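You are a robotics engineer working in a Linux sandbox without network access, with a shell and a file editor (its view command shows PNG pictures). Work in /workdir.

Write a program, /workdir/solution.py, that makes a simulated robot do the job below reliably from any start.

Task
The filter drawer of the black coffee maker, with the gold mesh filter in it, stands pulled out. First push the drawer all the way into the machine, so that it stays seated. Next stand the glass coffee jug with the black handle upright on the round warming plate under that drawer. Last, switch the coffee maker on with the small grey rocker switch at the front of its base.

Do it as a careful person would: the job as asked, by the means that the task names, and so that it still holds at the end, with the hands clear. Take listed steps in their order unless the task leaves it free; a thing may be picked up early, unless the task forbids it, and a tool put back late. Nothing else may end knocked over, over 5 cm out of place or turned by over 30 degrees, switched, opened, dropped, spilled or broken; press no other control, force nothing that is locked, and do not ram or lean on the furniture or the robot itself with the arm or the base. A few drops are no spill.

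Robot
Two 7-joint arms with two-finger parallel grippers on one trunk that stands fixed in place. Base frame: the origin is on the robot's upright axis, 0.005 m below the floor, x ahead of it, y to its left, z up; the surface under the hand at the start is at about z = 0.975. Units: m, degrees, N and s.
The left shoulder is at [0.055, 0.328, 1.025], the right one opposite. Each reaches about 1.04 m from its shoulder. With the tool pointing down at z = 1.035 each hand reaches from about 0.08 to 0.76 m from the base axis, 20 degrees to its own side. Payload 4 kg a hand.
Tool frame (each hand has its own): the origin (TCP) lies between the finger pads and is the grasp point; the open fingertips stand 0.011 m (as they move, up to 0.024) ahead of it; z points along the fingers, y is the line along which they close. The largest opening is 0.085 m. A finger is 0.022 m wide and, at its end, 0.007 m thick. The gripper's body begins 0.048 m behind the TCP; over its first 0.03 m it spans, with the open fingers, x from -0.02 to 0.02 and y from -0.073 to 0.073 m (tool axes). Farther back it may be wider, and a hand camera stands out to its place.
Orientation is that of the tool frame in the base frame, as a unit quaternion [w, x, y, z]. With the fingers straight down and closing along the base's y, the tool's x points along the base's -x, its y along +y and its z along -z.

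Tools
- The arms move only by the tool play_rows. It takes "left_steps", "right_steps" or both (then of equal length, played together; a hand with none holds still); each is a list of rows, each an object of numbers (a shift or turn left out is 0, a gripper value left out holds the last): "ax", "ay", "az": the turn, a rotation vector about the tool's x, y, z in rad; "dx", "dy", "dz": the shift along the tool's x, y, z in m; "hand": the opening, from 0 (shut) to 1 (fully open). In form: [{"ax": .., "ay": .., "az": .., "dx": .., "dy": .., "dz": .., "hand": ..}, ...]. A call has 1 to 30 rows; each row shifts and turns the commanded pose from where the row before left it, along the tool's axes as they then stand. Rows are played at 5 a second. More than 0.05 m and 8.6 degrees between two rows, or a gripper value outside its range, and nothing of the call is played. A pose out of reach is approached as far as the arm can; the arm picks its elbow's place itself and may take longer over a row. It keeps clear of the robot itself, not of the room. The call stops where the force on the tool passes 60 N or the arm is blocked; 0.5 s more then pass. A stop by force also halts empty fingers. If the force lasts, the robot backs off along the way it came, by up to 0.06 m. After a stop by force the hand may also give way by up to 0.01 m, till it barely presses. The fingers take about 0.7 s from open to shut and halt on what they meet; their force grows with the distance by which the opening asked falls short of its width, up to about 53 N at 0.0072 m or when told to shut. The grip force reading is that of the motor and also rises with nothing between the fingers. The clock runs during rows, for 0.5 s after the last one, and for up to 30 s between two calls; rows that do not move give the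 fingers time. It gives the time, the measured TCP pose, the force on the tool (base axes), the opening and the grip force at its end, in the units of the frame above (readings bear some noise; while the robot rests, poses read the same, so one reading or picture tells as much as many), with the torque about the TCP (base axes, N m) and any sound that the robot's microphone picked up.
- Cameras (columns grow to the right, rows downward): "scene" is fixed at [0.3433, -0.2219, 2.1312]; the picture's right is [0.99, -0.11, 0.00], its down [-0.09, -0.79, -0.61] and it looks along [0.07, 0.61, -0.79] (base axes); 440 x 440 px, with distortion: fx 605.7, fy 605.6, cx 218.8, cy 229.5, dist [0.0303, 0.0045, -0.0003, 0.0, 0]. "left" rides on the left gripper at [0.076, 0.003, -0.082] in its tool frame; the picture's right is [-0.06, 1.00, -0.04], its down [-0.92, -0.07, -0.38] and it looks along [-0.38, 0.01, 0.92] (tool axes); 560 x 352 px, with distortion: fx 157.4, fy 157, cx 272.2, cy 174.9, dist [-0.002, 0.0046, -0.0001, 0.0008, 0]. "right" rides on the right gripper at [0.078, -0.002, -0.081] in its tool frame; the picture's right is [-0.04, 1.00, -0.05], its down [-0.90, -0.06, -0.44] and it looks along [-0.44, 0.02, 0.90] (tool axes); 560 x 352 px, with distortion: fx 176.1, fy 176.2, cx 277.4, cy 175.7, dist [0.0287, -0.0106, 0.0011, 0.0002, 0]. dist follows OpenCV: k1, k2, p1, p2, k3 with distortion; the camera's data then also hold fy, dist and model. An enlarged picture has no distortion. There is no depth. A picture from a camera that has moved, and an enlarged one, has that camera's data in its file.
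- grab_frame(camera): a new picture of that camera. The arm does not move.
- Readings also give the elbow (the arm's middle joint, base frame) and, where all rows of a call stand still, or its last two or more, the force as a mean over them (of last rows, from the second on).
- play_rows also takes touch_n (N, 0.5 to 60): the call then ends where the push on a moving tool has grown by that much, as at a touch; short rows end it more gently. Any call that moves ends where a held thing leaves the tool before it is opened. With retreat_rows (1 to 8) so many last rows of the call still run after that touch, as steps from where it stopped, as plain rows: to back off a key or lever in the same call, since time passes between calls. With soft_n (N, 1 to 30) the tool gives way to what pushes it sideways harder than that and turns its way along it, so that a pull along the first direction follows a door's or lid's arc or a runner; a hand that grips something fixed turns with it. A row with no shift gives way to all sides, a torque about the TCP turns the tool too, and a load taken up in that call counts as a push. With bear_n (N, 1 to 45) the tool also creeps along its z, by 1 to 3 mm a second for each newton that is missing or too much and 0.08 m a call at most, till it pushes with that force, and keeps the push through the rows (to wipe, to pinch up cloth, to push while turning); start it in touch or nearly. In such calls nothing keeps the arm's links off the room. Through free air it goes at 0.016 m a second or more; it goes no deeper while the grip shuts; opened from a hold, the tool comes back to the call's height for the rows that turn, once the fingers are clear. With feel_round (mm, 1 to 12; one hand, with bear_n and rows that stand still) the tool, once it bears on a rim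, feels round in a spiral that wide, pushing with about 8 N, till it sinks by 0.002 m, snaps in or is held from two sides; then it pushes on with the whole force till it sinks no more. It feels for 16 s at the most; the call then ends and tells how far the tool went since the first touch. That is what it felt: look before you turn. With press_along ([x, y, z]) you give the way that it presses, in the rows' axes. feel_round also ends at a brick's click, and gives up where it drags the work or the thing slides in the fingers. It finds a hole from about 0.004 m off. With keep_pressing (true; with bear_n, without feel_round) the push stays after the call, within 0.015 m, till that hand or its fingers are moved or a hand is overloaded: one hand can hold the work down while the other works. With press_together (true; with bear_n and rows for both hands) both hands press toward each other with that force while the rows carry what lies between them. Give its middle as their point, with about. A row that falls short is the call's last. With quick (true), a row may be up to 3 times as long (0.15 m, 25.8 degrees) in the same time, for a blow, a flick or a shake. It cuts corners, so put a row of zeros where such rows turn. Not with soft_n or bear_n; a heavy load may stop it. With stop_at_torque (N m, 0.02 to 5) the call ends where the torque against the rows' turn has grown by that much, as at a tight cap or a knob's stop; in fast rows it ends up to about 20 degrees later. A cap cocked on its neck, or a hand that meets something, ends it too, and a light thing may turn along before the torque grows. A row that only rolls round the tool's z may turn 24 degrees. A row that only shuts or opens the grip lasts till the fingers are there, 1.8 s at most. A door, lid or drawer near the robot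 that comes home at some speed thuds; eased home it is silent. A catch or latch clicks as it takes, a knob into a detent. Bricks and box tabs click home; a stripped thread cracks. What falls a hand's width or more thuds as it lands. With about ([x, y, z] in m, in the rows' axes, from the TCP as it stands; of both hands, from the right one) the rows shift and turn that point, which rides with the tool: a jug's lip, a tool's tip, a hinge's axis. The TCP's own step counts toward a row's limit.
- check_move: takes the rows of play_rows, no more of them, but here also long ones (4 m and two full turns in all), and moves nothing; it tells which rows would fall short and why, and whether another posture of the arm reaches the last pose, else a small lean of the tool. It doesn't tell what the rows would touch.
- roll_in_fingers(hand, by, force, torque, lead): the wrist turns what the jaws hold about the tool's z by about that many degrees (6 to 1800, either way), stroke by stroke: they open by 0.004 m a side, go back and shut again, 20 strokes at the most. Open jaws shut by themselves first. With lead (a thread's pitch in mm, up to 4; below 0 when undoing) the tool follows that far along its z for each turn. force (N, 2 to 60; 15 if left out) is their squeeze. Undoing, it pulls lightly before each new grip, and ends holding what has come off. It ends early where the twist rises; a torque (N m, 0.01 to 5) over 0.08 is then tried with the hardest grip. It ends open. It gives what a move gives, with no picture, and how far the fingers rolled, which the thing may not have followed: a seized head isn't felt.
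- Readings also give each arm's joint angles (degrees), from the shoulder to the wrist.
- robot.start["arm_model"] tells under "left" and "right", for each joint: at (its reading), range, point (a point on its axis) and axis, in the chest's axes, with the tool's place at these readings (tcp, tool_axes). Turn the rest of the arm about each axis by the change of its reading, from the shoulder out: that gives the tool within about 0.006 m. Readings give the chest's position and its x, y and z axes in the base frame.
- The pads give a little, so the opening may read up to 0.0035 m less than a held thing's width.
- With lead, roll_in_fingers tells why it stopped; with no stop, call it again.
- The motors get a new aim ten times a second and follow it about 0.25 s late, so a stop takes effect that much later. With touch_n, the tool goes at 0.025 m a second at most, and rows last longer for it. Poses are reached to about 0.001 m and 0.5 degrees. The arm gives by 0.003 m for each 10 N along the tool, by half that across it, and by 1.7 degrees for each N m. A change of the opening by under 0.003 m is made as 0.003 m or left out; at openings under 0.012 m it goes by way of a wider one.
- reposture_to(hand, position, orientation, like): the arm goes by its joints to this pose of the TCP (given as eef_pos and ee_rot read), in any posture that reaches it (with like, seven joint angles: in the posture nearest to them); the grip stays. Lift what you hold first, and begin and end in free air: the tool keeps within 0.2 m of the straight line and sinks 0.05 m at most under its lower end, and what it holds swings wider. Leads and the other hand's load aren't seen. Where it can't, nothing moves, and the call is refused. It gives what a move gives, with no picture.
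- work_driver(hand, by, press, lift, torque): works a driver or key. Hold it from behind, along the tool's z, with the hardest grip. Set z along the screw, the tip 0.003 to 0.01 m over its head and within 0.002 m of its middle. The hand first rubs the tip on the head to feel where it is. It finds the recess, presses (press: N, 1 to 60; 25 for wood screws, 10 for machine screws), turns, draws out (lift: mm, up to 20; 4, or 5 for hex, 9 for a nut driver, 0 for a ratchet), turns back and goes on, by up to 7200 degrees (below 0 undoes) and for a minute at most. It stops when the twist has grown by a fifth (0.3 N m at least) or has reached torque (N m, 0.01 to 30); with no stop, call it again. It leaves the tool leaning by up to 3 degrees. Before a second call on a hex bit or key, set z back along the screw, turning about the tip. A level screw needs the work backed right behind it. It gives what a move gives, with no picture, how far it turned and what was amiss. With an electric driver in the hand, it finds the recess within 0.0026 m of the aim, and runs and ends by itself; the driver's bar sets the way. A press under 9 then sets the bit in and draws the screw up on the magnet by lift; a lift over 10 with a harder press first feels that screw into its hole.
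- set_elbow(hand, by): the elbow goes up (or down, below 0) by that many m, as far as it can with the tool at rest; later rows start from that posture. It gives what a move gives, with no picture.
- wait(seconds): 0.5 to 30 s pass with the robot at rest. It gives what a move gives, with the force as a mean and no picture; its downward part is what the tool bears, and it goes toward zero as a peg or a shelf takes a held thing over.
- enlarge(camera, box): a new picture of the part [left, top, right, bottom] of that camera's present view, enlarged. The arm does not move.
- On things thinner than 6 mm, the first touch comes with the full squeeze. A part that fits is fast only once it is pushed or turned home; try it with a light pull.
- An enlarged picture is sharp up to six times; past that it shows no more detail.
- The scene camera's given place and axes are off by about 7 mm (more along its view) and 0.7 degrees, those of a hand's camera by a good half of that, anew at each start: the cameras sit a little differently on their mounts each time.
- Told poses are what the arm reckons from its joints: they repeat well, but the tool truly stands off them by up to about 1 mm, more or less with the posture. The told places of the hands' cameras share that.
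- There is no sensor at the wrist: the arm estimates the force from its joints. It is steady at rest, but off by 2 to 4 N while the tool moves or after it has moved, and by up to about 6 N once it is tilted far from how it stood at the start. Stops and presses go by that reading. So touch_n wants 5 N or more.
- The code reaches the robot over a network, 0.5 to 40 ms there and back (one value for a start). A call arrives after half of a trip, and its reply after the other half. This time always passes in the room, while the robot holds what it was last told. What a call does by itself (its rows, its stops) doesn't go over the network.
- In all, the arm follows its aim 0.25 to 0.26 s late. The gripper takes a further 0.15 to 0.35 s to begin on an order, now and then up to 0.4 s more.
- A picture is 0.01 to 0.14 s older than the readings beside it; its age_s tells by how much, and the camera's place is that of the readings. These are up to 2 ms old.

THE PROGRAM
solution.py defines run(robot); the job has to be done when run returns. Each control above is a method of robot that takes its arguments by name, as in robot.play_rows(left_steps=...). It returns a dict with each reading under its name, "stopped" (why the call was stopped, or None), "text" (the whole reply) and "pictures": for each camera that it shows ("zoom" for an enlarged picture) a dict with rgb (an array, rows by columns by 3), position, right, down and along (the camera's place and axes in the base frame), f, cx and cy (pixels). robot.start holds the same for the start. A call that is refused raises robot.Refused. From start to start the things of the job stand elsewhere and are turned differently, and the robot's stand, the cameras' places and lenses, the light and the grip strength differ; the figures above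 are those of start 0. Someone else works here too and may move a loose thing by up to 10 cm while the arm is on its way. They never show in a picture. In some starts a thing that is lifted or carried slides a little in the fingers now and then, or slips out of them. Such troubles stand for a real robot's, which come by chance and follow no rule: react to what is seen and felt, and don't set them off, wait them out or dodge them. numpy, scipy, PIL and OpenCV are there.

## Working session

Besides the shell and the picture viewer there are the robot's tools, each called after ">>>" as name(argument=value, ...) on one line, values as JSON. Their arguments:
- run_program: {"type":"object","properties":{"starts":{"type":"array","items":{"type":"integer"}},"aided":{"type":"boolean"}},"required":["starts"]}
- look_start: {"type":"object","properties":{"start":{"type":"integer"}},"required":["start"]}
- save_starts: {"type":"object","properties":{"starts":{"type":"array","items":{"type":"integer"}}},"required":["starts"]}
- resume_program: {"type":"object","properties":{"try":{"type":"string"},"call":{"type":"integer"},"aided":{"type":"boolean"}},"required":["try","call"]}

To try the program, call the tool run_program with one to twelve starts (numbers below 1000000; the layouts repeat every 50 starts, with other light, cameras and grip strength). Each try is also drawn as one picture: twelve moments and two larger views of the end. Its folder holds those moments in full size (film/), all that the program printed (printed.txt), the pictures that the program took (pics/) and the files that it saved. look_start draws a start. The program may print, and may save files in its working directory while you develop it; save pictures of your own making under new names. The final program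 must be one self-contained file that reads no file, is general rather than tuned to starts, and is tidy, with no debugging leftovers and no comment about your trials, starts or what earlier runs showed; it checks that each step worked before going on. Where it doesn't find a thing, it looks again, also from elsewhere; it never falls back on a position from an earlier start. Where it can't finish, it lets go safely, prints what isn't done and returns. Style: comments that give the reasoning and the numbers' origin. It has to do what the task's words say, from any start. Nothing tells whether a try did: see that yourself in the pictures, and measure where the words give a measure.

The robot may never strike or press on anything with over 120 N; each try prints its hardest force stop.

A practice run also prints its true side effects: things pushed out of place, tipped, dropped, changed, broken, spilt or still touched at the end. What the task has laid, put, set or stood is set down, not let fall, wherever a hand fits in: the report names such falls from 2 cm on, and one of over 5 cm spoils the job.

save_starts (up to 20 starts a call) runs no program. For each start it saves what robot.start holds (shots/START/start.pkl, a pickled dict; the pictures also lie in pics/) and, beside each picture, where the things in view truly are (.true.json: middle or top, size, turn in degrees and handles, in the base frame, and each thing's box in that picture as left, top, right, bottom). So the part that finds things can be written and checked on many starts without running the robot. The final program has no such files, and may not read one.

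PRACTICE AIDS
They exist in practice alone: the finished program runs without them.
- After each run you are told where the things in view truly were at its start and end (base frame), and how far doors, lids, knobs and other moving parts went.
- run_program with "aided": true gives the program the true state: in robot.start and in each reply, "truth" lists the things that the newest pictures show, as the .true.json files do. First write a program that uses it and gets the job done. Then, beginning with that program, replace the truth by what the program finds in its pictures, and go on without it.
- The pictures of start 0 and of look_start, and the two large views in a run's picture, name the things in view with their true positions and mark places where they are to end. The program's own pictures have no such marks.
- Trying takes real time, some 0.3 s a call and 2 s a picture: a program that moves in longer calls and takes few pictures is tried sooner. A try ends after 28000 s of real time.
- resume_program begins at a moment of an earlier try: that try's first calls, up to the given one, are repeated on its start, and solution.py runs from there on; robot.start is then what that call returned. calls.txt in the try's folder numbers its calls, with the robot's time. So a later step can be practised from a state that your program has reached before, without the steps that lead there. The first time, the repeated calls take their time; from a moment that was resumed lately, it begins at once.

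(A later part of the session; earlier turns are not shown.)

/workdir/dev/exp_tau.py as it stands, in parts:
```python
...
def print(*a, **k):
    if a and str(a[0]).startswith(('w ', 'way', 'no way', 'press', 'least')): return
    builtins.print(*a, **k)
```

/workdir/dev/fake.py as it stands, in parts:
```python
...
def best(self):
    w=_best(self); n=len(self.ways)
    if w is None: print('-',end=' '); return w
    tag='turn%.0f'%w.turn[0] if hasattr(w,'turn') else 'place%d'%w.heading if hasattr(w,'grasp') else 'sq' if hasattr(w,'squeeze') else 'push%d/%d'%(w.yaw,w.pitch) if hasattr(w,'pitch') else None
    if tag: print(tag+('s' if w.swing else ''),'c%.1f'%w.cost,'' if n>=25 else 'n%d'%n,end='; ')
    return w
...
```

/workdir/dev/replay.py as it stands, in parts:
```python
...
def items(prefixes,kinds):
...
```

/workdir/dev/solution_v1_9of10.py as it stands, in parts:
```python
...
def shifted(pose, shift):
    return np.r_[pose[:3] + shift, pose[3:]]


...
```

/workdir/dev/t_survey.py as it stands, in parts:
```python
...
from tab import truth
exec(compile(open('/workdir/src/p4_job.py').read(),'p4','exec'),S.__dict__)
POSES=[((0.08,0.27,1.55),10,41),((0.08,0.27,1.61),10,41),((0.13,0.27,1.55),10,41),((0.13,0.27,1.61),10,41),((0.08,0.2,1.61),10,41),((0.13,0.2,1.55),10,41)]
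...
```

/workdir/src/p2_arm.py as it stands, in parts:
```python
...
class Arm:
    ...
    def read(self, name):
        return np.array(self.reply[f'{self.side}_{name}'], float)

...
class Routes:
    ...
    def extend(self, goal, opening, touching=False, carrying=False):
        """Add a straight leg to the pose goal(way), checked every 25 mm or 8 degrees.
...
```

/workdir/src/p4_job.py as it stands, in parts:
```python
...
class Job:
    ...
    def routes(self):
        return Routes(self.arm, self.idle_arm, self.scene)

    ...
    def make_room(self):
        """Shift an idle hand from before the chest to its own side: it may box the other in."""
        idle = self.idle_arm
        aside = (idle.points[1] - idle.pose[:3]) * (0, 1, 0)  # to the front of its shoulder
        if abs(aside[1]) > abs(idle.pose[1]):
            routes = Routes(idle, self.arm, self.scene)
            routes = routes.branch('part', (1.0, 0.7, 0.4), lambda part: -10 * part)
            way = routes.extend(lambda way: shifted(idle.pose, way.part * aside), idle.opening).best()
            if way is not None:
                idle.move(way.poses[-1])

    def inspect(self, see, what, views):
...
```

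```bash
cd /workdir && python3 - <<'E'
p='src/p4_job.py'; s=open(p).read()
old="""            way = routes.extend(lambda way: shifted(idle.pose, way.part * aside), idle.opening).best()
            if way is not None:
"""
new="""            routes.extend(lambda way: shifted(idle.pose, way.part * aside), idle.opening)
            way = routes.best()
            if way is not None:
"""
assert old in s; open(p,'w').write(s.replace(old,new))
E
OMP_NUM_THREADS=1 timeout 3000 python3 dev/fake.py $(seq 0 49) 44:1 44:2 44:3:j 44:4:j 44:5:j 44:6:j 46:1:j 46:2:j 37:1 37:2 37:3:j 37:4:j 41:1:j 42:1:j 49:1:j 40:1:j 33:1:j 19:1:j > /tmp/f_new.txt 2>&1; echo finished
```

```text
Still running in the background as job /tmp/bash_jobs.1000/036ddabc597d (pid 16167).
```

```bash
cd /workdir && wc -l /tmp/f_new.txt; grep -E "Not done|SHORT" /tmp/f_new.txt | cut -c1-240; for f in /tmp/f_base.txt /tmp/f_new.txt; do head -29 $f | grep -oE "turn|place[0-9]+" | sort | uniq -c | tr '\n' ' '; echo; done; sed 's/np.float64//' /tmp/f_new.txt | tail -n +30 | cut -c1-190
```

```text
68 /tmp/f_new.txt
== 37:1 L37 jug [-0.349  0.013] -106 16s (np.float64(-0.009), [18, 0], 5) push10/20 c2.1 ; SHORT [[ 28.  59.  61.   2.  -6.  73. 132.]] | place210s c7.7 n16; sq c2.2 ; 
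== 37:4:j L37 jug [-0.209 -0.047] -167 10s (np.float64(-0.029), [23, 5], 318) push10/20 c2.1 ; SHORT [[ 29.  58.  59.   2.  -4.  74. 132.]] | place203 c2.2 ; sq c3.0 ; 
     19 place203      10 place210      34 turn 
     25 place203       4 place210      34 turn 
== 29 L29 jug [-0.241  0.012] -35 34s ((-0.027), [23, 0], 1) push20/38 c1.0 ; - turn230s c7.8 ; place203s c5.2 ; sq c1.9 ; 
== 30 L30 jug [-0.366 -0.017] 98 43s ((0.014), [10, 2], 155) push0/45 c0.6 ; - - turn62s c3.9 ; - turn50 c2.0 ; place203 c3.2 ; sq c1.4 ; 
== 31 L31 jug [-0.221 -0.045] 102 35s ((0.021), [7, 0], 384) push0/38 c0.5 ; - turn93s c6.0 ; place203s c3.2 ; sq c1.0 ; 
== 32 L32 jug [-0.313 -0.002] -39 36s ((0.017), [23, 0], 376) push0/38 c0.4 ; - turn-111s c4.5 ; place203s c5.3 n24; sq c1.6 ; 
== 33 L33 jug [-0.315  0.034] 6 36s ((0.012), [7, 0], 390) push10/45 c0.9 ; - turn174s c14.8 ; place203 c2.9 ; sq c1.9 ; 
== 34 L34 jug [-0.259 -0.05 ] 169 33s ((0.009), [18, 0], 197) push0/45 c0.7 ; place180 c11.8 n10; sqs c2.6 ; 
== 35 L35 jug [-0.22  -0.047] 96 36s ((0.015), [18, 2], 266) push0/38 c0.4 ; - turn114s c6.9 ; place203s c4.3 ; sq c1.6 ; 
== 36 L36 jug [-0.354 -0.028] -56 39s ((0.015), [8, 5], 282) push0/38 c0.4 ; - turn-94 c2.3 ; place203s c3.7 ; sq c1.5 ; 
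== 37 L37 jug [-0.349  0.013] -106 14s ((-0.011), [23, 5], 391) push30/30 c2.3 ; - turn-44 c10.9 ; place203 c2.5 ; sq c3.4 ; 
== 38 L38 jug [-0.212  0.048] 168 36s ((0.011), [18, 2], 209) push0/38 c0.5 ; - turn27s c8.2 ; place203s c3.3 ; sq c1.2 ; 
== 39 L39 jug [-0.213  0.016] 64 42s ((0.007), [7, 0], 413) push0/38 c0.4 ; - - turn96s c6.9 ; - turn50 c2.1 ; place203 c2.9 ; sq c1.8 ; 
== 40 L40 jug [-0.377 -0.007] -10 32s ((0.021), [7, 5], 355) push0/38 c0.4 ; - turn-140 c2.4 ; place210 c3.2 ; sq c1.0 ; 
== 41 L41 jug [-0.197  0.053] -143 41s ((-0.019), [23, 0], 1) push20/38 c1.1 ; place203 c3.3 ; sq c1.4 ; 
== 42 L42 jug [-0.381 -0.017] 17 35s ((0.006), [23, 5], 355) push0/38 c0.5 ; - turn-167s c3.5 ; place203 c3.3 ; sq c1.0 ; 
== 43 L43 jug [-0.244 -0.027] 159 33s ((0.017), [7, 0], 374) push0/38 c0.4 ; - turn36s c2.7 ; place203 c2.2 ; sq c1.3 ; 
== 44 L44 jug [-0.291  0.051] -135 22s ((0.01), [7, 0], 292) push0/38 c0.4 ; place203 c4.1 ; sq c1.9 ; 
== 45 L45 jug [-0.265 -0.004] -99 37s ((0.016), [8, 5], 279) push0/38 c0.5 ; - turn-51s c2.7 ; place203 c3.0 ; sq c1.4 ; 
== 46 L46 jug [-0.319 -0.014] 106 43s ((0.009), [15, 0], 2) push0/45 c0.6 ; - - turn54s c4.1 ; - turn50 c2.2 ; place203s c3.8 ; sq c2.2 ; 
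== 47 L47 jug [-0.38   0.034] -27 33s ((0.017), [8, 5], 312) push10/38 c0.7 ; - turn-123 c2.4 ; place203 c3.0 ; sq c1.5 ; 
== 48 L48 jug [-0.337  0.01 ] -92 38s ((0.015), [8, 5], 264) push0/38 c0.4 ; - turn-58s c3.0 ; place203s c3.7 ; sq c1.5 ; 
== 49 L49 jug [-0.365 -0.009] 158 38s ((0.013), [18, 0], 204) push0/38s c1.4 ; - turn52s c5.0 ; place203s c4.1 ; sq c1.6 ; 
== 44:1 L44 jug [-0.291  0.051] -135 22s ((0.01), [7, 0], 292) push0/38 c0.4 ; place203 c4.1 ; sq c1.9 ; 
== 44:2 L44 jug [-0.291  0.051] -135 22s ((0.01), [7, 0], 292) push0/38 c0.4 ; place203 c4.1 ; sq c1.9 ; 
== 44:3:j L44 jug [-0.39   0.042] -18 23s ((0.01), [7, 0], 389) push0/38 c0.4 ; - turn-132 c4.1 ; place203 c4.1 ; sq c1.9 ; 
== 44:4:j L44 jug [-0.377 -0.078] 103 29s ((0.005), [23, 0], 289) push0/38 c0.4 ; - turn-253 c7.2 ; place203s c5.2 ; sq c1.6 ; 
== 44:5:j L44 jug [-0.266 -0.008] 56 35s ((0.017), [8, 5], 353) push0/38 c0.4 ; - - turn104s c4.6 ; - turn50 c2.2 ; place203s c3.8 ; sq c1.6 ; 
== 44:6:j L44 jug [-0.297 -0.068] 35 30s ((0.008), [18, 2], 208) push0/38 c0.4 ; - turn175s c5.8 ; place203s c3.8 ; sq c1.6 ; 
== 46:1:j L46 jug [-0.339  0.035] -22 35s ((0.004), [15, 0], 1) push0/45 c0.6 ; - turn-128s c3.8 ; place203s c3.8 ; sq c2.0 ; 
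== 46:2:j L46 jug [-0.242  0.024] 6 39s ((0.011), [15, 0], 2) push0/45 c0.6 ; - - turn154s c6.6 ; - turn50 c2.5 ; place203s c4.2 ; sq c2.3 ; 
== 37:1 L37 jug [-0.349  0.013] -106 16s ((-0.009), [18, 0], 5) push10/20 c2.1 ; SHORT [[ 28.  59.  61.   2.  -6.  73. 132.]] | place210s c7.7 n16; sq c2.2 ; 
== 37:2 L37 jug [-0.349  0.013] -106 17s ((0.003), [0, 5], 226) push30/30 c2.3 ; place210s c7.7 n24; sq c2.2 ; 
== 37:3:j L37 jug [-0.354  0.028] 50 20s ((0.002), [7, 5], 321) push30/30 c2.3 ; - - - turn35 c11.5 ; - - turn45 c8.5 ; - turn50 c9.0 n3; place203 c2.4 ; sqs c5.7 n12; 
== 37:4:j L37 jug [-0.209 -0.047] -167 10s ((-0.029), [23, 5], 318) push10/20 c2.1 ; SHORT [[ 29.  58.  59.   2.  -4.  74. 132.]] | place203 c2.2 ; sq c3.0 ; 
== 41:1:j L41 jug [-0.383 -0.076] -51 49s ((-0.005), [23, 0], 1) push20/38 c1.1 ; - turn-114 c6.8 ; place210s c4.2 ; sq c0.9 ; 
== 42:1:j L42 jug [-0.21  -0.006] 97 43s ((0.013), [18, 2], 217) push0/38 c0.5 ; - turn98s c8.2 n16; place210 c3.2 ; sq c0.8 ; 
== 49:1:j L49 jug [-0.183 -0.065] 172 31s ((0.0), [23, 0], 1) push0/38 c1.3 ; place203s c4.2 ; sq c1.9 ; 
== 40:1:j L40 jug [-0.175  0.033] 178 36s ((0.021), [7, 5], 332) push0/38 c0.4 ; - turn17s c6.1 ; place210s c3.8 ; sq c1.1 ; 
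== 33:1:j L33 jug [-0.227 -0.055] -129 41s ((0.009), [15, 5], 204) push10/45 c0.9 ; - turn-21 c3.5 ; place203s c3.8 ; sq c1.7 ; 
== 19:1:j L19 jug [-0.217 -0.023] -126 41s ((0.021), [8, 5], 290) push0/38 c0.4 ; - turn-24 c3.0 ; place203s c4.0 n11; sq c2.4 ; 
```

```bash
cd /workdir && cat src/p[0-4]*.py > solution.py && python3 -m py_compile solution.py && cat > dev/lint.py <<'E'
import ast,builtins,symtable,re
s=open('/workdir/solution.py').read(); t=ast.parse(s)
top=symtable.symtable(s,'s','exec'); G={x.get_name() for x in top.get_symbols() if x.is_assigned() or x.is_imported() or x.is_namespace()}
loads={n.id for n in ast.walk(t) if isinstance(n,ast.Name) and isinstance(n.ctx,ast.Load)}
attrs={n.attr for n in ast.walk(t) if isinstance(n,ast.Attribute) and isinstance(n.ctx,ast.Load)}
def walk(b):
    for x in b.get_symbols():
        if x.is_global() and x.is_referenced() and x.get_name() not in G and not hasattr(builtins,x.get_name()): print('undefined',b.get_name(),x.get_name())
    for c in b.get_children(): walk(c)
walk(top)
print('unused globals',sorted(G-loads-{'run'}))
for c in t.body:
    if isinstance(c,ast.ClassDef):
        for f in c.body:
            if isinstance(f,ast.FunctionDef) and not f.name.startswith('__') and f.name not in attrs: print('unused method',c.name,f.name)
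for f in ast.walk(t):
    if isinstance(f,ast.FunctionDef):
        N=[n for n in ast.walk(f) if isinstance(n,ast.Name)]
        u={n.id for n in N if isinstance(n.ctx,ast.Store)}-{n.id for n in N if isinstance(n.ctx,ast.Load)}-{'_'}
        if u: print('unused locals',f.name,u)
print('long lines',sum(len(l)>100 for l in s.splitlines()))
E
python3 dev/lint.py; md5sum solution.py; ls runs | grep -oE "start[0-9]{4,}" | sort -u
```

```text
unused globals []
long lines 0
9ef10864ca768effbe364ab8c1e54d72  solution.py
```

>>> run_program(starts=[1044,1034,1046,1037,1019,1017,1041,1042,1001,1004,1029,1033])

```text
start 1044: the program ran to its end; ended at 199 s after 153 calls; force stops 0; side effects: none; picture: runs/069_start1044/film.png
truly, at the start (base frame, m): filter drawer middle [0.707, 0.317, 1.069], slid to 0.1026 (shut 0.0, open 0.115); coffee carafe middle [0.569, 0.361, 0.911], turned -51.0 degrees; warming plate top [0.832, 0.304, 0.883], turned -96.0 degrees; coffee maker switch middle [0.749, 0.313, 0.864], turned to -12.0 degrees (shut -12.0, open 12.0); floral pot lid middle [0.608, 0.062, 0.939], turned -96.0 degrees; baking sheet middle [0.608, -0.06, 0.881], turned -95.0 degrees; glass turntable plate middle [0.6, -0.15, 0.908], turned -96.0 degrees; glass turntable plate middle [0.6, -0.146, 0.898], turned -96.0 degrees; baking sheet middle [0.609, -0.061, 0.87], turned -95.0 degrees; baking sheet middle [0.61, -0.055, 0.86], turned -98.0 degrees; drying mat middle [0.63, -0.081, 0.849], turned -96.0 degrees
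truly, at the end (base frame, m): filter drawer middle [0.81, 0.307, 1.069], slid to 0.0 (shut 0.0, open 0.115); coffee carafe middle [0.812, 0.301, 0.948], turned -73.0 degrees; warming plate top [0.832, 0.305, 0.883], turned -96.0 degrees; coffee maker switch middle [0.75, 0.314, 0.865], turned to 12.0 degrees (shut -12.0, open 12.0); floral pot lid middle [0.608, 0.062, 0.939], turned -96.0 degrees; mesh coffee filter middle [0.83, 0.305, 1.082], turned -96.0 degrees; water tank middle [0.822, 0.198, 0.971], turned -96.0 degrees; glass turntable plate middle [0.6, -0.15, 0.908], turned -96.0 degrees; glass turntable plate middle [0.6, -0.146, 0.898], turned -96.0 degrees; baking sheet middle [0.608, -0.06, 0.881], turned -95.0 degrees; coffee maker middle [0.858, 0.268, 1.003], turned -96.0 degrees; baking sheet middle [0.609, -0.061, 0.87], turned -95.0 degrees; baking sheet middle [0.61, -0.055, 0.86], turned -98.0 degrees; little wooden sign middle [0.849, 0.06, 0.933], turned -96.0 degrees; drying mat middle [0.63, -0.081, 0.849], turned -96.0 degrees
truly, parts that move: filter drawer slides from 0 (shut) to 115 (open) mm: 102.6 at the start, -0 to 102.6 on the way, 0 at the end; coffee maker switch turns from -12 (shut) to 12 (open) degrees: -12 at the start, -12 to 12 on the way, 12 at the end; cup cupboard left door turns from 0 (shut) to 86 (open) degrees: 0 at the start, 0 to 0 on the way, 0 at the end; towel drawer slides from 0 (shut) to 351 (open) mm: 0 at the start, 0 to 0 on the way, 0 at the end

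start 1034: the program ran to its end; ended at 323 s after 212 calls; force stops 0; side effects: none; picture: runs/069_start1034/film.png
truly, at the start (base frame, m): filter drawer middle [0.569, 0.481, 1.091], slid to 0.1167 (shut 0.0, open 0.119); coffee carafe middle [0.46, 0.43, 0.929], turned -96.0 degrees; warming plate top [0.708, 0.494, 0.9], turned -85.0 degrees; coffee maker switch middle [0.622, 0.486, 0.881], turned to -12.0 degrees (shut -12.0, open 12.0); mesh coffee filter middle [0.589, 0.482, 1.105], turned -85.0 degrees; dishwasher latch middle [0.41, -0.234, 0.755], slid to 0.0 (shut 0.0, open 0.052); floral pot lid middle [0.53, 0.204, 0.961], turned -85.0 degrees; round storage lid middle [0.729, -0.425, 0.944], turned -85.0 degrees; plastic bowl lid middle [0.758, -0.261, 0.988], turned 94.0 degrees; glass turntable plate middle [0.565, -0.012, 0.927], turned -85.0 degrees; dish rack middle [0.752, -0.362, 0.928], turned -85.0 degrees; glass turntable plate middle [0.565, -0.008, 0.917], turned -85.0 degrees
truly, at the end (base frame, m): filter drawer middle [0.686, 0.493, 1.091], slid to 0.0 (shut 0.0, open 0.119); coffee carafe middle [0.689, 0.486, 0.967], turned -62.0 degrees; warming plate top [0.709, 0.495, 0.9], turned -85.0 degrees; coffee maker switch middle [0.623, 0.488, 0.882], turned to 12.0 degrees (shut -12.0, open 12.0); floral pot lid middle [0.53, 0.204, 0.961], turned -85.0 degrees; mesh coffee filter middle [0.707, 0.494, 1.105], turned -85.0 degrees; water tank middle [0.72, 0.385, 0.99], turned -85.0 degrees; dishwasher latch middle [0.41, -0.234, 0.755], slid to 0.0 (shut 0.0, open 0.052); round storage lid middle [0.729, -0.425, 0.944], turned -85.0 degrees; coffee maker middle [0.742, 0.463, 1.024], turned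 -85.0 degrees; plastic bowl lid middle [0.758, -0.261, 0.988], turned 94.0 degrees; baking sheet middle [0.557, 0.079, 0.9], turned -83.0 degrees; baking sheet middle [0.556, 0.083, 0.888], turned -85.0 degrees; glass turntable plate middle [0.565, -0.012, 0.927], turned -85.0 degrees; baking sheet middle [0.556, 0.086, 0.877], turned -87.0 degrees; dish rack middle [0.752, -0.362, 0.928], turned -85.0 degrees
truly, parts that move: filter drawer slides from 0 (shut) to 119 (open) mm: 116.7 at the start, -0 to 116.7 on the way, 0 at the end; coffee maker switch turns from -12 (shut) to 12 (open) degrees: -12 at the start, -12 to 12 on the way, 12 at the end; dishwasher latch slides from 0 (shut) to 52 (open) mm: 0 at the start, 0 to 0 on the way, 0 at the end; cup cupboard left door turns from 0 (shut) to 86 (open) degrees: 0 at the start, 0 to 0 on the way, 0 at the end; towel drawer slides from 0 (shut) to 361 (open) mm: 0 at the start, 0 to 0 on the way, 0 at the end

start 1046: the program ran to its end; ended at 302 s after 215 calls; force stops 0; side effects: none; picture: runs/069_start1046/film.png
truly, at the start (base frame, m): filter drawer middle [0.609, 0.429, 1.057], slid to 0.1152 (shut 0.0, open 0.115); coffee carafe middle [0.465, 0.438, 0.9], turned -165.0 degrees; warming plate top [0.747, 0.427, 0.872], turned -91.0 degrees; coffee maker switch middle [0.663, 0.428, 0.853], turned to -12.0 degrees (shut -12.0, open 12.0); mesh coffee filter middle [0.629, 0.428, 1.071], turned -91.0 degrees; glass turntable plate middle [0.555, -0.047, 0.898], turned -91.0 degrees; floral pot lid middle [0.544, 0.164, 0.929], turned -91.0 degrees; glass turntable plate middle [0.555, -0.044, 0.888], turned -91.0 degrees; baking sheet middle [0.556, 0.041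, 0.872], turned -89.0 degrees; baking sheet middle [0.556, 0.045, 0.86], turned -91.0 degrees; baking sheet middle [0.557, 0.049, 0.849], turned -93.0 degrees; drying mat middle [0.579, 0.024, 0.837], turned -91.0 degrees
truly, at the end (base frame, m): filter drawer middle [0.725, 0.428, 1.057], slid to 0.0 (shut 0.0, open 0.115); coffee carafe middle [0.728, 0.42, 0.937], turned -67.0 degrees; warming plate top [0.747, 0.427, 0.872], turned -91.0 degrees; coffee maker switch middle [0.664, 0.429, 0.854], turned to 12.0 degrees (shut -12.0, open 12.0); floral pot lid middle [0.544, 0.164, 0.929], turned -91.0 degrees; mesh coffee filter middle [0.744, 0.427, 1.071], turned -91.0 degrees; water tank middle [0.747, 0.32, 0.96], turned -91.0 degrees; glass turntable plate middle [0.555, -0.047, 0.898], turned -91.0 degrees; coffee maker middle [0.776, 0.393, 0.992], turned -91.0 degrees; glass turntable plate middle [0.555, -0.044, 0.888], turned -91.0 degrees; baking sheet middle [0.556, 0.041, 0.872], turned -89.0 degrees; baking sheet middle [0.556, 0.045, 0.86], turned -91.0 degrees; baking sheet middle [0.557, 0.049, 0.849], turned -93.0 degrees; plastic bowl lid middle [0.717, -0.306, 0.958], turned 88.0 degrees; little wooden sign middle [0.786, 0.185, 0.921], turned -91.0 degrees
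truly, parts that move: filter drawer slides from 0 (shut) to 115 (open) mm: 115.2 at the start, -0 to 115.2 on the way, 0 at the end; coffee maker switch turns from -12 (shut) to 12 (open) degrees: -12 at the start, -12 to 12 on the way, 12 at the end; cup cupboard left door turns from 0 (shut) to 86 (open) degrees: 0 at the start, 0 to 0 on the way, 0 at the end; towel drawer slides from 0 (shut) to 351 (open) mm: 0 at the start, 0 to 0 on the way, 0 at the end

start 1037: the program ran to its end; ended at 269 s after 192 calls; force stops 0; side effects: none; picture: runs/069_start1037/film.png
truly, at the start (base frame, m): filter drawer middle [0.858, -0.139, 1.232], slid to 0.1277 (shut 0.0, open 0.133); coffee carafe middle [0.695, -0.018, 1.051], turned -55.0 degrees; coffee maker switch middle [0.902, -0.176, 0.997], turned to -12.0 degrees (shut -12.0, open 12.0); baking sheet middle [0.53, -0.447, 1.018], turned -128.0 degrees; glass turntable plate middle [0.466, -0.526, 1.048], turned -129.0 degrees; glass turntable plate middle [0.468, -0.523, 1.037], turned -129.0 degrees; baking sheet middle [0.533, -0.444, 1.005], turned -129.0 degrees; baking sheet middle [0.535, -0.441, 0.993], turned -131.0 degrees; floral pot lid middle [0.608, -0.328, 1.084], turned -129.0 degrees; drying mat middle [0.537, -0.479, 0.979], turned -129.0 degrees; dishwasher hot wash button middle [0.219, -0.47, 0.778], slid to -0.0 (shut 0.0, open 0.003); dishwasher latch middle [0.165, -0.58, 0.856], slid to 0.0 (shut 0.0, open 0.059); dishwasher stop button middle [0.196, -0.498, 0.778], slid to -0.0 (shut 0.0, open 0.003)
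truly, at the end (base frame, m): filter drawer middle [0.959, -0.22, 1.232], slid to 0.0 (shut 0.0, open 0.133); coffee carafe middle [0.955, -0.231, 1.093], turned -99.0 degrees; coffee maker switch middle [0.906, -0.174, 0.998], turned to 12.0 degrees (shut -12.0, open 12.0); floral pot lid middle [0.608, -0.328, 1.084], turned -129.0 degrees; mesh coffee filter middle [0.977, -0.235, 1.248], turned -130.0 degrees; water tank middle [0.901, -0.332, 1.12], turned -130.0 degrees; coffee maker middle [0.981, -0.288, 1.157], turned -130.0 degrees
truly, parts that move: filter drawer slides from 0 (shut) to 133 (open) mm: 127.7 at the start, -0 to 127.7 on the way, 0 at the end; coffee maker switch turns from -12 (shut) to 12 (open) degrees: -12 at the start, -12 to 12 on the way, 12 at the end; dishwasher hot wash button slides from 0 (shut) to 3 (open) mm: -0 at the start, -0 to -0 on the way, -0 at the end; dishwasher latch slides from 0 (shut) to 59 (open) mm: 0 at the start, 0 to 0 on the way, 0 at the end; dishwasher stop button slides from 0 (shut) to 3 (open) mm: -0 at the start, -0 to -0 on the way, -0 at the end; towel drawer slides from 0 (shut) to 404 (open) mm: 0 at the start, 0 to 0 on the way, 0 at the end

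start 1019: the program ran to its end; ended at 265 s after 202 calls; force stops 0; side effects: none; picture: runs/069_start1019/film.png
truly, at the start (base frame, m): filter drawer middle [0.569, 0.531, 1.06], slid to 0.1107 (shut 0.0, open 0.115); coffee carafe middle [0.503, 0.535, 0.902], turned -149.0 degrees; warming plate top [0.702, 0.543, 0.874], turned -85.0 degrees; coffee maker switch middle [0.619, 0.535, 0.855], turned to -12.0 degrees (shut -12.0, open 12.0); mesh coffee filter middle [0.589, 0.533, 1.073], turned -85.0 degrees; glass turntable plate middle [0.559, 0.053, 0.899], turned -85.0 degrees; glass turntable plate middle [0.559, 0.056, 0.889], turned -85.0 degrees; floral pot lid middle [0.527, 0.262, 0.93], turned -85.0 degrees; baking sheet middle [0.552, 0.143, 0.873], turned -85.0 degrees; baking sheet middle [0.551, 0.142, 0.861], turned -84.0 degrees; baking sheet middle [0.551, 0.147, 0.851], turned -87.0 degrees; drying mat middle [0.575, 0.126, 0.84], turned -85.0 degrees; water tank middle [0.713, 0.436, 0.962], turned -85.0 degrees
truly, at the end (base frame, m): filter drawer middle [0.681, 0.542, 1.06], slid to 0.0 (shut 0.0, open 0.115); coffee carafe middle [0.684, 0.536, 0.939], turned -61.0 degrees; coffee maker switch middle [0.62, 0.537, 0.856], turned to 12.0 degrees (shut -12.0, open 12.0); floral pot lid middle [0.527, 0.262, 0.93], turned -85.0 degrees; mesh coffee filter middle [0.7, 0.543, 1.073], turned -86.0 degrees; water tank middle [0.713, 0.437, 0.962], turned -86.0 degrees; baking sheet middle [0.552, 0.143, 0.873], turned -85.0 degrees; coffee maker middle [0.735, 0.513, 0.994], turned -86.0 degrees; baking sheet middle [0.551, 0.142, 0.861], turned -84.0 degrees; baking sheet middle [0.551, 0.147,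 0.851], turned -87.0 degrees; plastic bowl lid middle [0.745, -0.19, 0.96], turned 93.0 degrees; glass turntable plate middle [0.559, 0.053, 0.899], turned -85.0 degrees; little wooden sign middle [0.765, 0.306, 0.919], turned -85.0 degrees; glass turntable plate middle [0.559, 0.056, 0.889], turned -85.0 degrees
truly, parts that move: filter drawer slides from 0 (shut) to 115 (open) mm: 110.7 at the start, -0 to 110.7 on the way, 0 at the end; coffee maker switch turns from -12 (shut) to 12 (open) degrees: -12 at the start, -12 to 12 on the way, 12 at the end; cup cupboard left door turns from 0 (shut) to 86 (open) degrees: 0 at the start, 0 to 0 on the way, 0 at the end; cup cupboard right door turns from 0 (shut) to 100 (open) degrees: 0 at the start, 0 to 0 on the way, 0 at the end; towel drawer slides from 0 (shut) to 351 (open) mm: 0 at the start, 0 to 0 on the way, 0 at the end

start 1017: the program ran to its end; ended at 260 s after 199 calls; force stops 0; side effects: none; picture: runs/069_start1017/film.png
truly, at the start (base frame, m): filter drawer middle [0.578, 0.466, 1.087], slid to 0.1021 (shut 0.0, open 0.119); coffee carafe middle [0.531, 0.457, 0.925], turned 169.0 degrees; warming plate top [0.703, 0.478, 0.897], turned -84.0 degrees; glass turntable plate middle [0.562, -0.027, 0.924], turned -84.0 degrees; glass turntable plate middle [0.562, -0.023, 0.914], turned -84.0 degrees; mesh coffee filter middle [0.598, 0.468, 1.101], turned -84.0 degrees; floral pot lid middle [0.526, 0.189, 0.958], turned -84.0 degrees; baking sheet middle [0.553, 0.064, 0.896], turned -83.0 degrees; baking sheet middle [0.553, 0.067, 0.885], turned -84.0 degrees; baking sheet middle [0.553, 0.071, 0.874], turned -86.0 degrees; drying mat middle [0.579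, 0.048, 0.861], turned -84.0 degrees
truly, at the end (base frame, m): filter drawer middle [0.681, 0.477, 1.087], slid to 0.0 (shut 0.0, open 0.119); coffee carafe middle [0.684, 0.469, 0.963], turned -62.0 degrees; warming plate top [0.704, 0.479, 0.897], turned -85.0 degrees; coffee maker switch middle [0.619, 0.471, 0.878], turned to 12.0 degrees (shut -12.0, open 12.0); floral pot lid middle [0.526, 0.189, 0.958], turned -84.0 degrees; mesh coffee filter middle [0.701, 0.479, 1.101], turned -85.0 degrees; water tank middle [0.716, 0.37, 0.987], turned -85.0 degrees; glass turntable plate middle [0.562, -0.027, 0.924], turned -84.0 degrees; glass turntable plate middle [0.562, -0.023, 0.914], turned -84.0 degrees; coffee maker middle [0.737, 0.448, 1.02], turned -85.0 degrees; baking sheet middle [0.553, 0.064, 0.896], turned -83.0 degrees; baking sheet middle [0.553, 0.067, 0.885], turned -84.0 degrees; baking sheet middle [0.553, 0.071, 0.874], turned -86.0 degrees; little wooden sign middle [0.771, 0.236, 0.948], turned -84.0 degrees; plastic bowl lid middle [0.758, -0.272, 0.985], turned 96.0 degrees
truly, parts that move: filter drawer slides from 0 (shut) to 119 (open) mm: 102.1 at the start, -0 to 102.1 on the way, 0 at the end; cup cupboard left door turns from 0 (shut) to 86 (open) degrees: 0 at the start, 0 to 0 on the way, 0 at the end; coffee maker switch turns from -12 (shut) to 12 (open) degrees: -12 at the start, -12 to 12 on the way, 12 at the end; towel drawer slides from 0 (shut) to 361 (open) mm: 0 at the start, 0 to 0 on the way, 0 at the end

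start 1041: the program ran to its end; ended at 366 s after 246 calls; force stops 0; side effects: none; picture: runs/069_start1041/film.png
truly, at the start (base frame, m): filter drawer middle [0.63, 0.419, 1.183], slid to 0.1137 (shut 0.0, open 0.129); coffee carafe middle [0.563, 0.464, 1.007], turned -59.0 degrees; warming plate top [0.768, 0.405, 0.976], turned -96.0 degrees; coffee maker switch middle [0.676, 0.414, 0.955], turned to -12.0 degrees (shut -12.0, open 12.0); floral pot lid middle [0.52, 0.132, 1.04], turned -95.0 degrees; mesh coffee filter middle [0.652, 0.417, 1.198], turned -96.0 degrees; glass turntable plate middle [0.513, -0.104, 1.006], turned -96.0 degrees; glass turntable plate middle [0.513, -0.1, 0.995], turned -95.0 degrees; plastic bowl lid middle [0.669, -0.406, 1.071], turned 84.0 degrees; stemless wine glass middle [0.679, -0.283, 0.996], turned -96.0 degrees; round storage lid middle [0.601, -0.567, 1.023], turned -96.0 degrees; dish rack middle [0.638, -0.515, 1.009], turned -95.0 degrees; wooden drain board middle [0.643, -0.513, 0.94], turned -96.0 degrees; water tank middle [0.759, 0.286, 1.074], turned -96.0 degrees; baking sheet middle [0.522, -0.006, 0.976], turned -94.0 degrees; drying mat middle [0.545, -0.026, 0.937], turned -96.0 degrees
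truly, at the end (base frame, m): filter drawer middle [0.748, 0.409, 1.183], slid to 0.0 (shut 0.0, open 0.129); coffee carafe middle [0.751, 0.401, 1.048], turned -74.0 degrees; warming plate top [0.773, 0.406, 0.976], turned -97.0 degrees; coffee maker switch middle [0.681, 0.418, 0.956], turned to 12.0 degrees (shut -12.0, open 12.0); glass turntable plate middle [0.513, -0.104, 1.006], turned -96.0 degrees; glass turntable plate middle [0.513, -0.1, 0.995], turned -95.0 degrees; plastic bowl lid middle [0.669, -0.406, 1.071], turned 84.0 degrees; floral pot lid middle [0.52, 0.132, 1.04], turned -95.0 degrees; stemless wine glass middle [0.679, -0.283, 0.996], turned -96.0 degrees; round storage lid middle [0.601, -0.567, 1.023], turned -96.0 degrees; dish rack middle [0.638, -0.515, 1.009], turned -95.0 degrees; wooden drain board middle [0.643, -0.513, 0.94], turned -96.0 degrees; water tank middle [0.76, 0.287, 1.074], turned -97.0 degrees; baking sheet middle [0.522, -0.006, 0.976], turned -94.0 degrees; drying mat middle [0.545, -0.026, 0.937], turned -96.0 degrees; baking sheet middle [0.522, -0.002, 0.964], turned -96.0 degrees
truly, parts that move: filter drawer slides from 0 (shut) to 129 (open) mm: 113.7 at the start, -0 to 113.7 on the way, 0 at the end; coffee maker switch turns from -12 (shut) to 12 (open) degrees: -12 at the start, -12 to 12 on the way, 12 at the end; dishwasher stop button slides from 0 (shut) to 3 (open) mm: -0 at the start, -0 to -0 on the way, -0 at the end; towel drawer slides from 0 (shut) to 391 (open) mm: -0 at the start, -0 to -0 on the way, -0 at the end

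start 1042: the program ran to its end; ended at 381 s after 279 calls; force stops 0; side effects: none; picture: runs/069_start1042/film.png
truly, at the start (base frame, m): filter drawer middle [0.57, 0.543, 1.239], slid to 0.115 (shut 0.0, open 0.134); coffee carafe middle [0.352, 0.506, 1.055], turned 114.0 degrees; warming plate top [0.71, 0.56, 1.023], turned -83.0 degrees; coffee maker switch middle [0.614, 0.548, 1.001], turned to -12.0 degrees (shut -12.0, open 12.0); floral pot lid middle [0.517, 0.227, 1.087], turned -84.0 degrees; dishwasher latch middle [0.392, -0.271, 0.859], slid to 0.0 (shut 0.0, open 0.059); baking sheet middle [0.55, 0.09, 1.021], turned -83.0 degrees; mesh coffee filter middle [0.592, 0.546, 1.254], turned -83.0 degrees; baking sheet middle [0.549, 0.094, 0.996], turned -85.0 degrees; baking sheet middle [0.549, 0.088, 1.008], turned -82.0 degrees; drying mat middle [0.578, 0.07, 0.982], turned -83.0 degrees; water tank middle [0.727, 0.436, 1.125], turned -83.0 degrees; dishwasher stop button middle [0.354, -0.191, 0.78], slid to -0.0 (shut 0.0, open 0.003); glass turntable plate middle [0.562, -0.016, 1.051], turned -83.0 degrees; dishwasher program dial middle [0.385, -0.499, 0.784], turned to 0.0 degrees (shut 0.0, open 180.0); glass turntable plate middle [0.561, -0.012, 1.04], turned -83.0 degrees
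truly, at the end (base frame, m): filter drawer middle [0.683, 0.556, 1.239], slid to 0.0 (shut 0.0, open 0.134); coffee carafe middle [0.687, 0.546, 1.098], turned -53.0 degrees; warming plate top [0.709, 0.559, 1.023], turned -83.0 degrees; coffee maker switch middle [0.613, 0.548, 1.002], turned to 12.0 degrees (shut -12.0, open 12.0); dishwasher latch middle [0.392, -0.271, 0.859], slid to 0.0 (shut 0.0, open 0.059); floral pot lid middle [0.517, 0.227, 1.087], turned -84.0 degrees; dishwasher stop button middle [0.354, -0.191, 0.78], slid to -0.0 (shut 0.0, open 0.003); glass turntable plate middle [0.562, -0.016, 1.051], turned -83.0 degrees; dishwasher program dial middle [0.385, -0.499, 0.784], turned to 0.0 degrees (shut 0.0, open 180.0); glass turntable plate middle [0.561, -0.012, 1.04], turned -83.0 degrees; water tank middle [0.725, 0.435, 1.125], turned -83.0 degrees; dishwasher hot wash button middle [0.35, -0.155, 0.78], slid to -0.0 (shut 0.0, open 0.003); dishwasher heated dry button middle [0.345, -0.119, 0.78], slid to -0.0 (shut 0.0, open 0.003); plastic bowl lid middle [0.788, -0.286, 1.123], turned 97.0 degrees; dish rack middle [0.781, -0.407, 1.059], turned -83.0 degrees; dishwasher start button middle [0.341, -0.082, 0.78], slid to -0.0 (shut 0.0, open 0.003)
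truly, parts that move: filter drawer slides from 0 (shut) to 134 (open) mm: 115 at the start, -0 to 115 on the way, 0 at the end; coffee maker switch turns from -12 (shut) to 12 (open) degrees: -12 at the start, -12 to 12 on the way, 12 at the end; dishwasher latch slides from 0 (shut) to 59 (open) mm: 0 at the start, 0 to 0 on the way, 0 at the end; dishwasher stop button slides from 0 (shut) to 3 (open) mm: -0 at the start, -0 to -0 on the way, -0 at the end; dishwasher program dial turns from 0 (shut) to 180 (open) degrees: 0 at the start, 0 to 0 on the way, 0 at the end; dishwasher hot wash button slides from 0 (shut) to 3 (open) mm: -0 at the start, -0 to -0 on the way, -0 at the end; dishwasher heated dry button slides from 0 (shut) to 3 (open) mm: -0 at the start, -0 to -0 on the way, -0 at the end; dishwasher start button slides from 0 (shut) to 3 (open) mm: -0 at the start, -0 to -0 on the way, -0 at the end
Beginning anew: stopped in row 4 (left hand): the force on the tool changed by as much as was asked; the commanded pose now lies on the row's line, as far along as the tool got
Beginning anew: stopped in row 4 (left hand): the held thing left the tool; the commanded pose is now the measured one

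start 1001: the program ran to its end; ended at 276 s after 210 calls; force stops 0; side effects: none; picture: runs/069_start1001/film.png
truly, at the start (base frame, m): filter drawer middle [0.569, 0.513, 1.075], slid to 0.0997 (shut 0.0, open 0.117); coffee carafe middle [0.456, 0.437, 0.915], turned -75.0 degrees; warming plate top [0.691, 0.522, 0.887], turned -86.0 degrees; coffee maker switch middle [0.606, 0.516, 0.867], turned to -12.0 degrees (shut -12.0, open 12.0); mesh coffee filter middle [0.588, 0.514, 1.089], turned -86.0 degrees; glass turntable plate middle [0.54, 0.025, 0.915], turned -86.0 degrees; glass turntable plate middle [0.539, 0.029, 0.905], turned -86.0 degrees; baking sheet middle [0.533, 0.115, 0.888], turned -84.0 degrees; floral pot lid middle [0.51, 0.24, 0.949], turned -86.0 degrees; mug middle [0.673, 0.232, 1.274], turned -143.0 degrees; baking sheet middle [0.533, 0.119, 0.877], turned -86.0 degrees; baking sheet middle [0.531, 0.124, 0.865], turned -88.0 degrees; drying mat middle [0.557, 0.1, 0.851], turned -86.0 degrees; water tank middle [0.7, 0.413, 0.976], turned -86.0 degrees
truly, at the end (base frame, m): filter drawer middle [0.668, 0.52, 1.075], slid to 0.0 (shut 0.0, open 0.117); coffee carafe middle [0.67, 0.513, 0.952], turned -63.0 degrees; warming plate top [0.691, 0.522, 0.887], turned -86.0 degrees; coffee maker switch middle [0.607, 0.516, 0.868], turned to 12.0 degrees (shut -12.0, open 12.0); floral pot lid middle [0.51, 0.24, 0.949], turned -86.0 degrees; mug middle [0.673, 0.232, 1.274], turned -143.0 degrees; mesh coffee filter middle [0.688, 0.522, 1.089], turned -86.0 degrees; water tank middle [0.7, 0.414, 0.976], turned -86.0 degrees; baking sheet middle [0.533, 0.115, 0.888], turned -84.0 degrees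; baking sheet middle [0.533, 0.119, 0.877], turned -86.0 degrees; baking sheet middle [0.531, 0.124, 0.865], turned -88.0 degrees; coffee maker middle [0.724, 0.49, 1.009], turned -86.0 degrees; glass turntable plate middle [0.54, 0.025, 0.915], turned -86.0 degrees; plastic bowl lid middle [0.724, -0.224, 0.974], turned 118.0 degrees; glass turntable plate middle [0.539, 0.029, 0.905], turned -86.0 degrees; little wooden sign middle [0.752, 0.281, 0.94], turned -86.0 degrees
truly, parts that move: filter drawer slides from 0 (shut) to 117 (open) mm: 99.7 at the start, -0 to 99.7 on the way, 0 at the end; coffee maker switch turns from -12 (shut) to 12 (open) degrees: -12 at the start, -12 to 12 on the way, 12 at the end; cup cupboard left door turns from 0 (shut) to 86 (open) degrees: 0 at the start, 0 to 0 on the way, 0 at the end; towel drawer slides from 0 (shut) to 356 (open) mm: 0 at the start, 0 to 0 on the way, 0 at the end

start 1004: the program ran to its end; ended at 316 s after 211 calls; force stops 0; side effects: none; picture: runs/069_start1004/film.png
truly, at the start (base frame, m): filter drawer middle [0.589, 0.392, 1.248], slid to 0.1211 (shut 0.0, open 0.135); coffee carafe middle [0.382, 0.347, 1.063], turned 58.0 degrees; warming plate top [0.735, 0.379, 1.031], turned -95.0 degrees; coffee maker switch middle [0.638, 0.388, 1.009], turned to -12.0 degrees (shut -12.0, open 12.0); glass turntable plate middle [0.472, -0.158, 1.062], turned -95.0 degrees; glass turntable plate middle [0.472, -0.154, 1.051], turned -95.0 degrees; floral pot lid middle [0.477, 0.09, 1.098], turned -95.0 degrees; mesh coffee filter middle [0.611, 0.39, 1.263], turned -95.0 degrees; stemless wine glass middle [0.655, -0.337, 1.051], turned -93.0 degrees; plastic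 bowl lid middle [0.639, -0.468, 1.131], turned 85.0 degrees; baking sheet middle [0.481, -0.055, 1.031], turned -94.0 degrees; drying mat middle [0.506, -0.075, 0.99], turned -95.0 degrees; baking sheet middle [0.481, -0.05, 1.018], turned -95.0 degrees; baking sheet middle [0.481, -0.046, 1.005], turned -97.0 degrees; dish rack middle [0.607, -0.586, 1.067], turned -95.0 degrees; water tank middle [0.726, 0.254, 1.133], turned -95.0 degrees
truly, at the end (base frame, m): filter drawer middle [0.708, 0.381, 1.248], slid to 0.0 (shut 0.0, open 0.135); coffee carafe middle [0.708, 0.37, 1.107], turned -64.0 degrees; coffee maker switch middle [0.637, 0.387, 1.01], turned to 12.0 degrees (shut -12.0, open 12.0); glass turntable plate middle [0.472, -0.158, 1.062], turned -95.0 degrees; glass turntable plate middle [0.472, -0.154, 1.051], turned -95.0 degrees; stemless wine glass middle [0.655, -0.337, 1.051], turned -93.0 degrees; plastic bowl lid middle [0.639, -0.468, 1.131], turned 85.0 degrees; baking sheet middle [0.481, -0.055, 1.031], turned -94.0 degrees; drying mat middle [0.506, -0.075, 0.99], turned -95.0 degrees; baking sheet middle [0.481, -0.05, 1.018], turned -95.0 degrees; floral pot lid middle [0.477, 0.09, 1.098], turned -95.0 degrees; baking sheet middle [0.481, -0.046, 1.005], turned -97.0 degrees; mesh coffee filter middle [0.732, 0.379, 1.263], turned -95.0 degrees; dish rack middle [0.607, -0.586, 1.067], turned -95.0 degrees; wooden drain board middle [0.613, -0.584, 0.993], turned -95.0 degrees; round storage lid middle [0.566, -0.656, 1.082], turned -95.0 degrees
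truly, parts that move: filter drawer slides from 0 (shut) to 135 (open) mm: 121.1 at the start, -0 to 121.1 on the way, 0 at the end; coffee maker switch turns from -12 (shut) to 12 (open) degrees: -12 at the start, -12 to 12 on the way, 12 at the end

start 1029: the program ran to its end; ended at 279 s after 208 calls; force stops 0; side effects: none; picture: runs/069_start1029/film.png
truly, at the start (base frame, m): filter drawer middle [0.532, 0.477, 1.125], slid to 0.1037 (shut 0.0, open 0.121); coffee carafe middle [0.457, 0.469, 0.96], turned 60.0 degrees; warming plate top [0.659, 0.489, 0.931], turned -85.0 degrees; coffee maker switch middle [0.572, 0.481, 0.911], turned to -12.0 degrees (shut -12.0, open 12.0); mesh coffee filter middle [0.553, 0.479, 1.139], turned -85.0 degrees; plastic bowl lid middle [0.708, -0.28, 1.021], turned 121.0 degrees; dishwasher latch middle [0.354, -0.252, 0.783], slid to 0.0 (shut 0.0, open 0.053); round storage lid middle [0.679, -0.447, 0.976], turned -85.0 degrees; floral pot lid middle [0.478, 0.193, 0.992], turned -85.0 degrees; dish rack middle [0.702, -0.383, 0.959], turned -85.0 degrees; glass turntable plate middle [0.513, -0.026, 0.96], turned -85.0 degrees; glass turntable plate middle [0.513, -0.022, 0.95], turned -85.0 degrees; wooden drain board middle [0.706, -0.381, 0.897], turned -85.0 degrees; stemless wine glass middle [0.706, -0.182, 0.949], turned -83.0 degrees; dishwasher program dial middle [0.342, -0.457, 0.716], turned to 0.0 degrees (shut 0.0, open 180.0); water tank middle [0.671, 0.377, 1.023], turned -85.0 degrees
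truly, at the end (base frame, m): filter drawer middle [0.636, 0.487, 1.125], slid to 0.0 (shut 0.0, open 0.121); coffee carafe middle [0.639, 0.479, 0.999], turned -65.0 degrees; warming plate top [0.659, 0.489, 0.931], turned -85.0 degrees; coffee maker switch middle [0.573, 0.481, 0.912], turned to 12.0 degrees (shut -12.0, open 12.0); mesh coffee filter middle [0.656, 0.489, 1.139], turned -85.0 degrees; floral pot lid middle [0.478, 0.193, 0.992], turned -85.0 degrees; plastic bowl lid middle [0.708, -0.28, 1.021], turned 121.0 degrees; dishwasher latch middle [0.354, -0.252, 0.783], slid to 0.0 (shut 0.0, open 0.053); round storage lid middle [0.679, -0.447, 0.976], turned -85.0 degrees; dish rack middle [0.702, -0.383, 0.959], turned -85.0 degrees; glass turntable plate middle [0.513, -0.026, 0.96], turned -85.0 degrees; glass turntable plate middle [0.513, -0.022, 0.95], turned -85.0 degrees; water tank middle [0.671, 0.377, 1.023], turned -85.0 degrees; wooden drain board middle [0.706, -0.381, 0.897], turned -85.0 degrees; stemless wine glass middle [0.706, -0.182, 0.949], turned -83.0 degrees; coffee maker middle [0.694, 0.457, 1.057], turned -85.0 degrees
truly, parts that move: filter drawer slides from 0 (shut) to 121 (open) mm: 103.7 at the start, -0 to 103.7 on the way, 0 at the end; coffee maker switch turns from -12 (shut) to 12 (open) degrees: -12 at the start, -12 to 12 on the way, 12 at the end; dishwasher latch slides from 0 (shut) to 53 (open) mm: 0 at the start, 0 to 0 on the way, 0 at the end; dishwasher program dial turns from 0 (shut) to 180 (open) degrees: 0 at the start, 0 to 0 on the way, 0 at the end; cup cupboard left door turns from 0 (shut) to 86 (open) degrees: 0 at the start, 0 to 0 on the way, 0 at the end; towel drawer slides from 0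 (shut) to 368 (open) mm: -0 at the start, -0 to -0 on the way, -0 at the end

start 1033: the program ran to its end; ended at 252 s after 174 calls; force stops 0; side effects: none; picture: runs/069_start1033/film.png
truly, at the start (base frame, m): filter drawer middle [0.649, 0.397, 1.086], slid to 0.1081 (shut 0.0, open 0.117); coffee carafe middle [0.527, 0.443, 0.926], turned 90.0 degrees; warming plate top [0.779, 0.383, 0.898], turned -96.0 degrees; coffee maker switch middle [0.696, 0.392, 0.878], turned to -12.0 degrees (shut -12.0, open 12.0); floral pot lid middle [0.551, 0.135, 0.957], turned -96.0 degrees; glass turntable plate middle [0.544, -0.079, 0.925], turned -96.0 degrees; glass turntable plate middle [0.544, -0.075, 0.916], turned -96.0 degrees; baking sheet middle [0.553, 0.011, 0.899], turned -94.0 degrees; mesh coffee filter middle [0.669, 0.395, 1.099], turned -96.0 degrees; baking sheet middle [0.553, 0.015, 0.887], turned -96.0 degrees; baking sheet middle [0.552, 0.02, 0.875], turned -98.0 degrees; drying mat middle [0.574, -0.008, 0.862], turned -96.0 degrees
truly, at the end (base frame, m): filter drawer middle [0.76, 0.387, 1.086], slid to 0.0 (shut 0.0, open 0.117); coffee carafe middle [0.763, 0.379, 0.963], turned -74.0 degrees; warming plate top [0.783, 0.384, 0.898], turned -97.0 degrees; coffee maker switch middle [0.699, 0.395, 0.879], turned to 12.0 degrees (shut -12.0, open 12.0); floral pot lid middle [0.551, 0.135, 0.957], turned -96.0 degrees; mesh coffee filter middle [0.78, 0.384, 1.099], turned -97.0 degrees; glass turntable plate middle [0.544, -0.079, 0.925], turned -96.0 degrees; water tank middle [0.771, 0.276, 0.987], turned -97.0 degrees; glass turntable plate middle [0.544, -0.075, 0.916], turned -96.0 degrees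; coffee maker middle [0.809, 0.347, 1.019], turned -97.0 degrees; plastic bowl lid middle [0.684, -0.353, 0.984], turned 84.0 degrees; baking sheet middle [0.553, 0.011, 0.899], turned -94.0 degrees; baking sheet middle [0.553, 0.015, 0.887], turned -96.0 degrees; baking sheet middle [0.552, 0.02, 0.875], turned -98.0 degrees; little wooden sign middle [0.797, 0.136, 0.949], turned -96.0 degrees
truly, parts that move: filter drawer slides from 0 (shut) to 117 (open) mm: 108.1 at the start, -0 to 108.1 on the way, 0 at the end; coffee maker switch turns from -12 (shut) to 12 (open) degrees: -12 at the start, -12 to 12 on the way, 12 at the end; cup cupboard left door turns from 0 (shut) to 86 (open) degrees: 0 at the start, 0 to 0 on the way, 0 at the end; towel drawer slides from 0 (shut) to 356 (open) mm: 0 at the start, 0 to 0 on the way, 0 at the end
```

```bash
cd /workdir && python3 - <<'E'
import numpy as np,glob,cv2
# start: jug middle, jug turn, plate top, drawer travel (mm)
R={1044:((.812,.301,.948),-73,(.832,.305,.883),115),1034:((.689,.486,.967),-62,(.709,.495,.9),119),1046:((.728,.42,.937),-67,(.747,.427,.872),115),
1017:((.684,.469,.963),-62,(.704,.479,.897),119),1041:((.751,.401,1.048),-74,(.773,.406,.976),129),1042:((.687,.546,1.098),-53,(.709,.559,1.023),134),
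1001:((.67,.513,.952),-63,(.691,.522,.887),117),1029:((.639,.479,.999),-65,(.659,.489,.931),121),1033:((.763,.379,.963),-74,(.783,.384,.898),117)}
for n,(j,y,p,t) in R.items():
    k=t/133; h=np.radians(y-90); foot=np.array(j[:2])-0.0235*k*np.array([np.cos(h),np.sin(h)])
    print(n,'off centre %.1f mm'%(1e3*np.linalg.norm(foot-p[:2])),'foot over plate %.1f mm'%(1e3*(j[2]-p[2]-0.0745*k)))
ims=[]
for d in sorted(glob.glob('runs/069_*')):
    f=sorted(glob.glob(d+'/pics/*zoom*.png'))
    im=cv2.imread(f[-2]); im=cv2.resize(im,(320,300)); im=(255*(im/255.)**0.65).astype(np.uint8)
    cv2.putText(im,d[-4:],(4,18),0,0.6,(0,255,255),2); ims.append(im)
cv2.imwrite('dev/ends_069.png',np.vstack([np.hstack(ims[i:i+4]) for i in (0,4,8)]))
E
md5sum solution.py; head -24 solution.py
```

```text
1044 off centre 2.0 mm foot over plate 0.6 mm
1034 off centre 1.7 mm foot over plate 0.3 mm
1046 off centre 1.0 mm foot over plate 0.6 mm
1017 off centre 1.4 mm foot over plate -0.7 mm
1041 off centre 1.3 mm foot over plate -0.3 mm
1042 off centre 3.3 mm foot over plate -0.1 mm
1001 off centre 2.6 mm foot over plate -0.5 mm
1029 off centre 1.1 mm foot over plate 0.2 mm
1033 off centre 0.7 mm foot over plate -0.5 mm
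9ef10864ca768effbe364ab8c1e54d72  solution.py
"""Shut the coffee maker's filter drawer, stand the jug on the plate, switch on.

One hand does the whole job. Its camera finds the machine and the jug by
fitting simple solid models to their outlines (Scene), every move is first
played through on a model of the arm (Routes), and every step is checked by
sight before the next one begins (Job).

A pose is [x, y, z, yaw, bank, tilt] in m and degrees: turns about z, then the
new x, then the new y. The shapes below are measured off rectified close-up
pictures and given at nominal size. Where the things stand, how they are turned
and how large they are is all found by the camera.
"""
import contextlib
import copy
import itertools
from types import SimpleNamespace

import cv2
import numpy as np
from scipy.linalg import null_space
from scipy.ndimage import grey_dilation, map_coordinates, uniform_filter1d
from scipy.spatial import ConvexHull
from scipy.spatial.distance import cdist
from scipy.spatial.transform import Rotation
```

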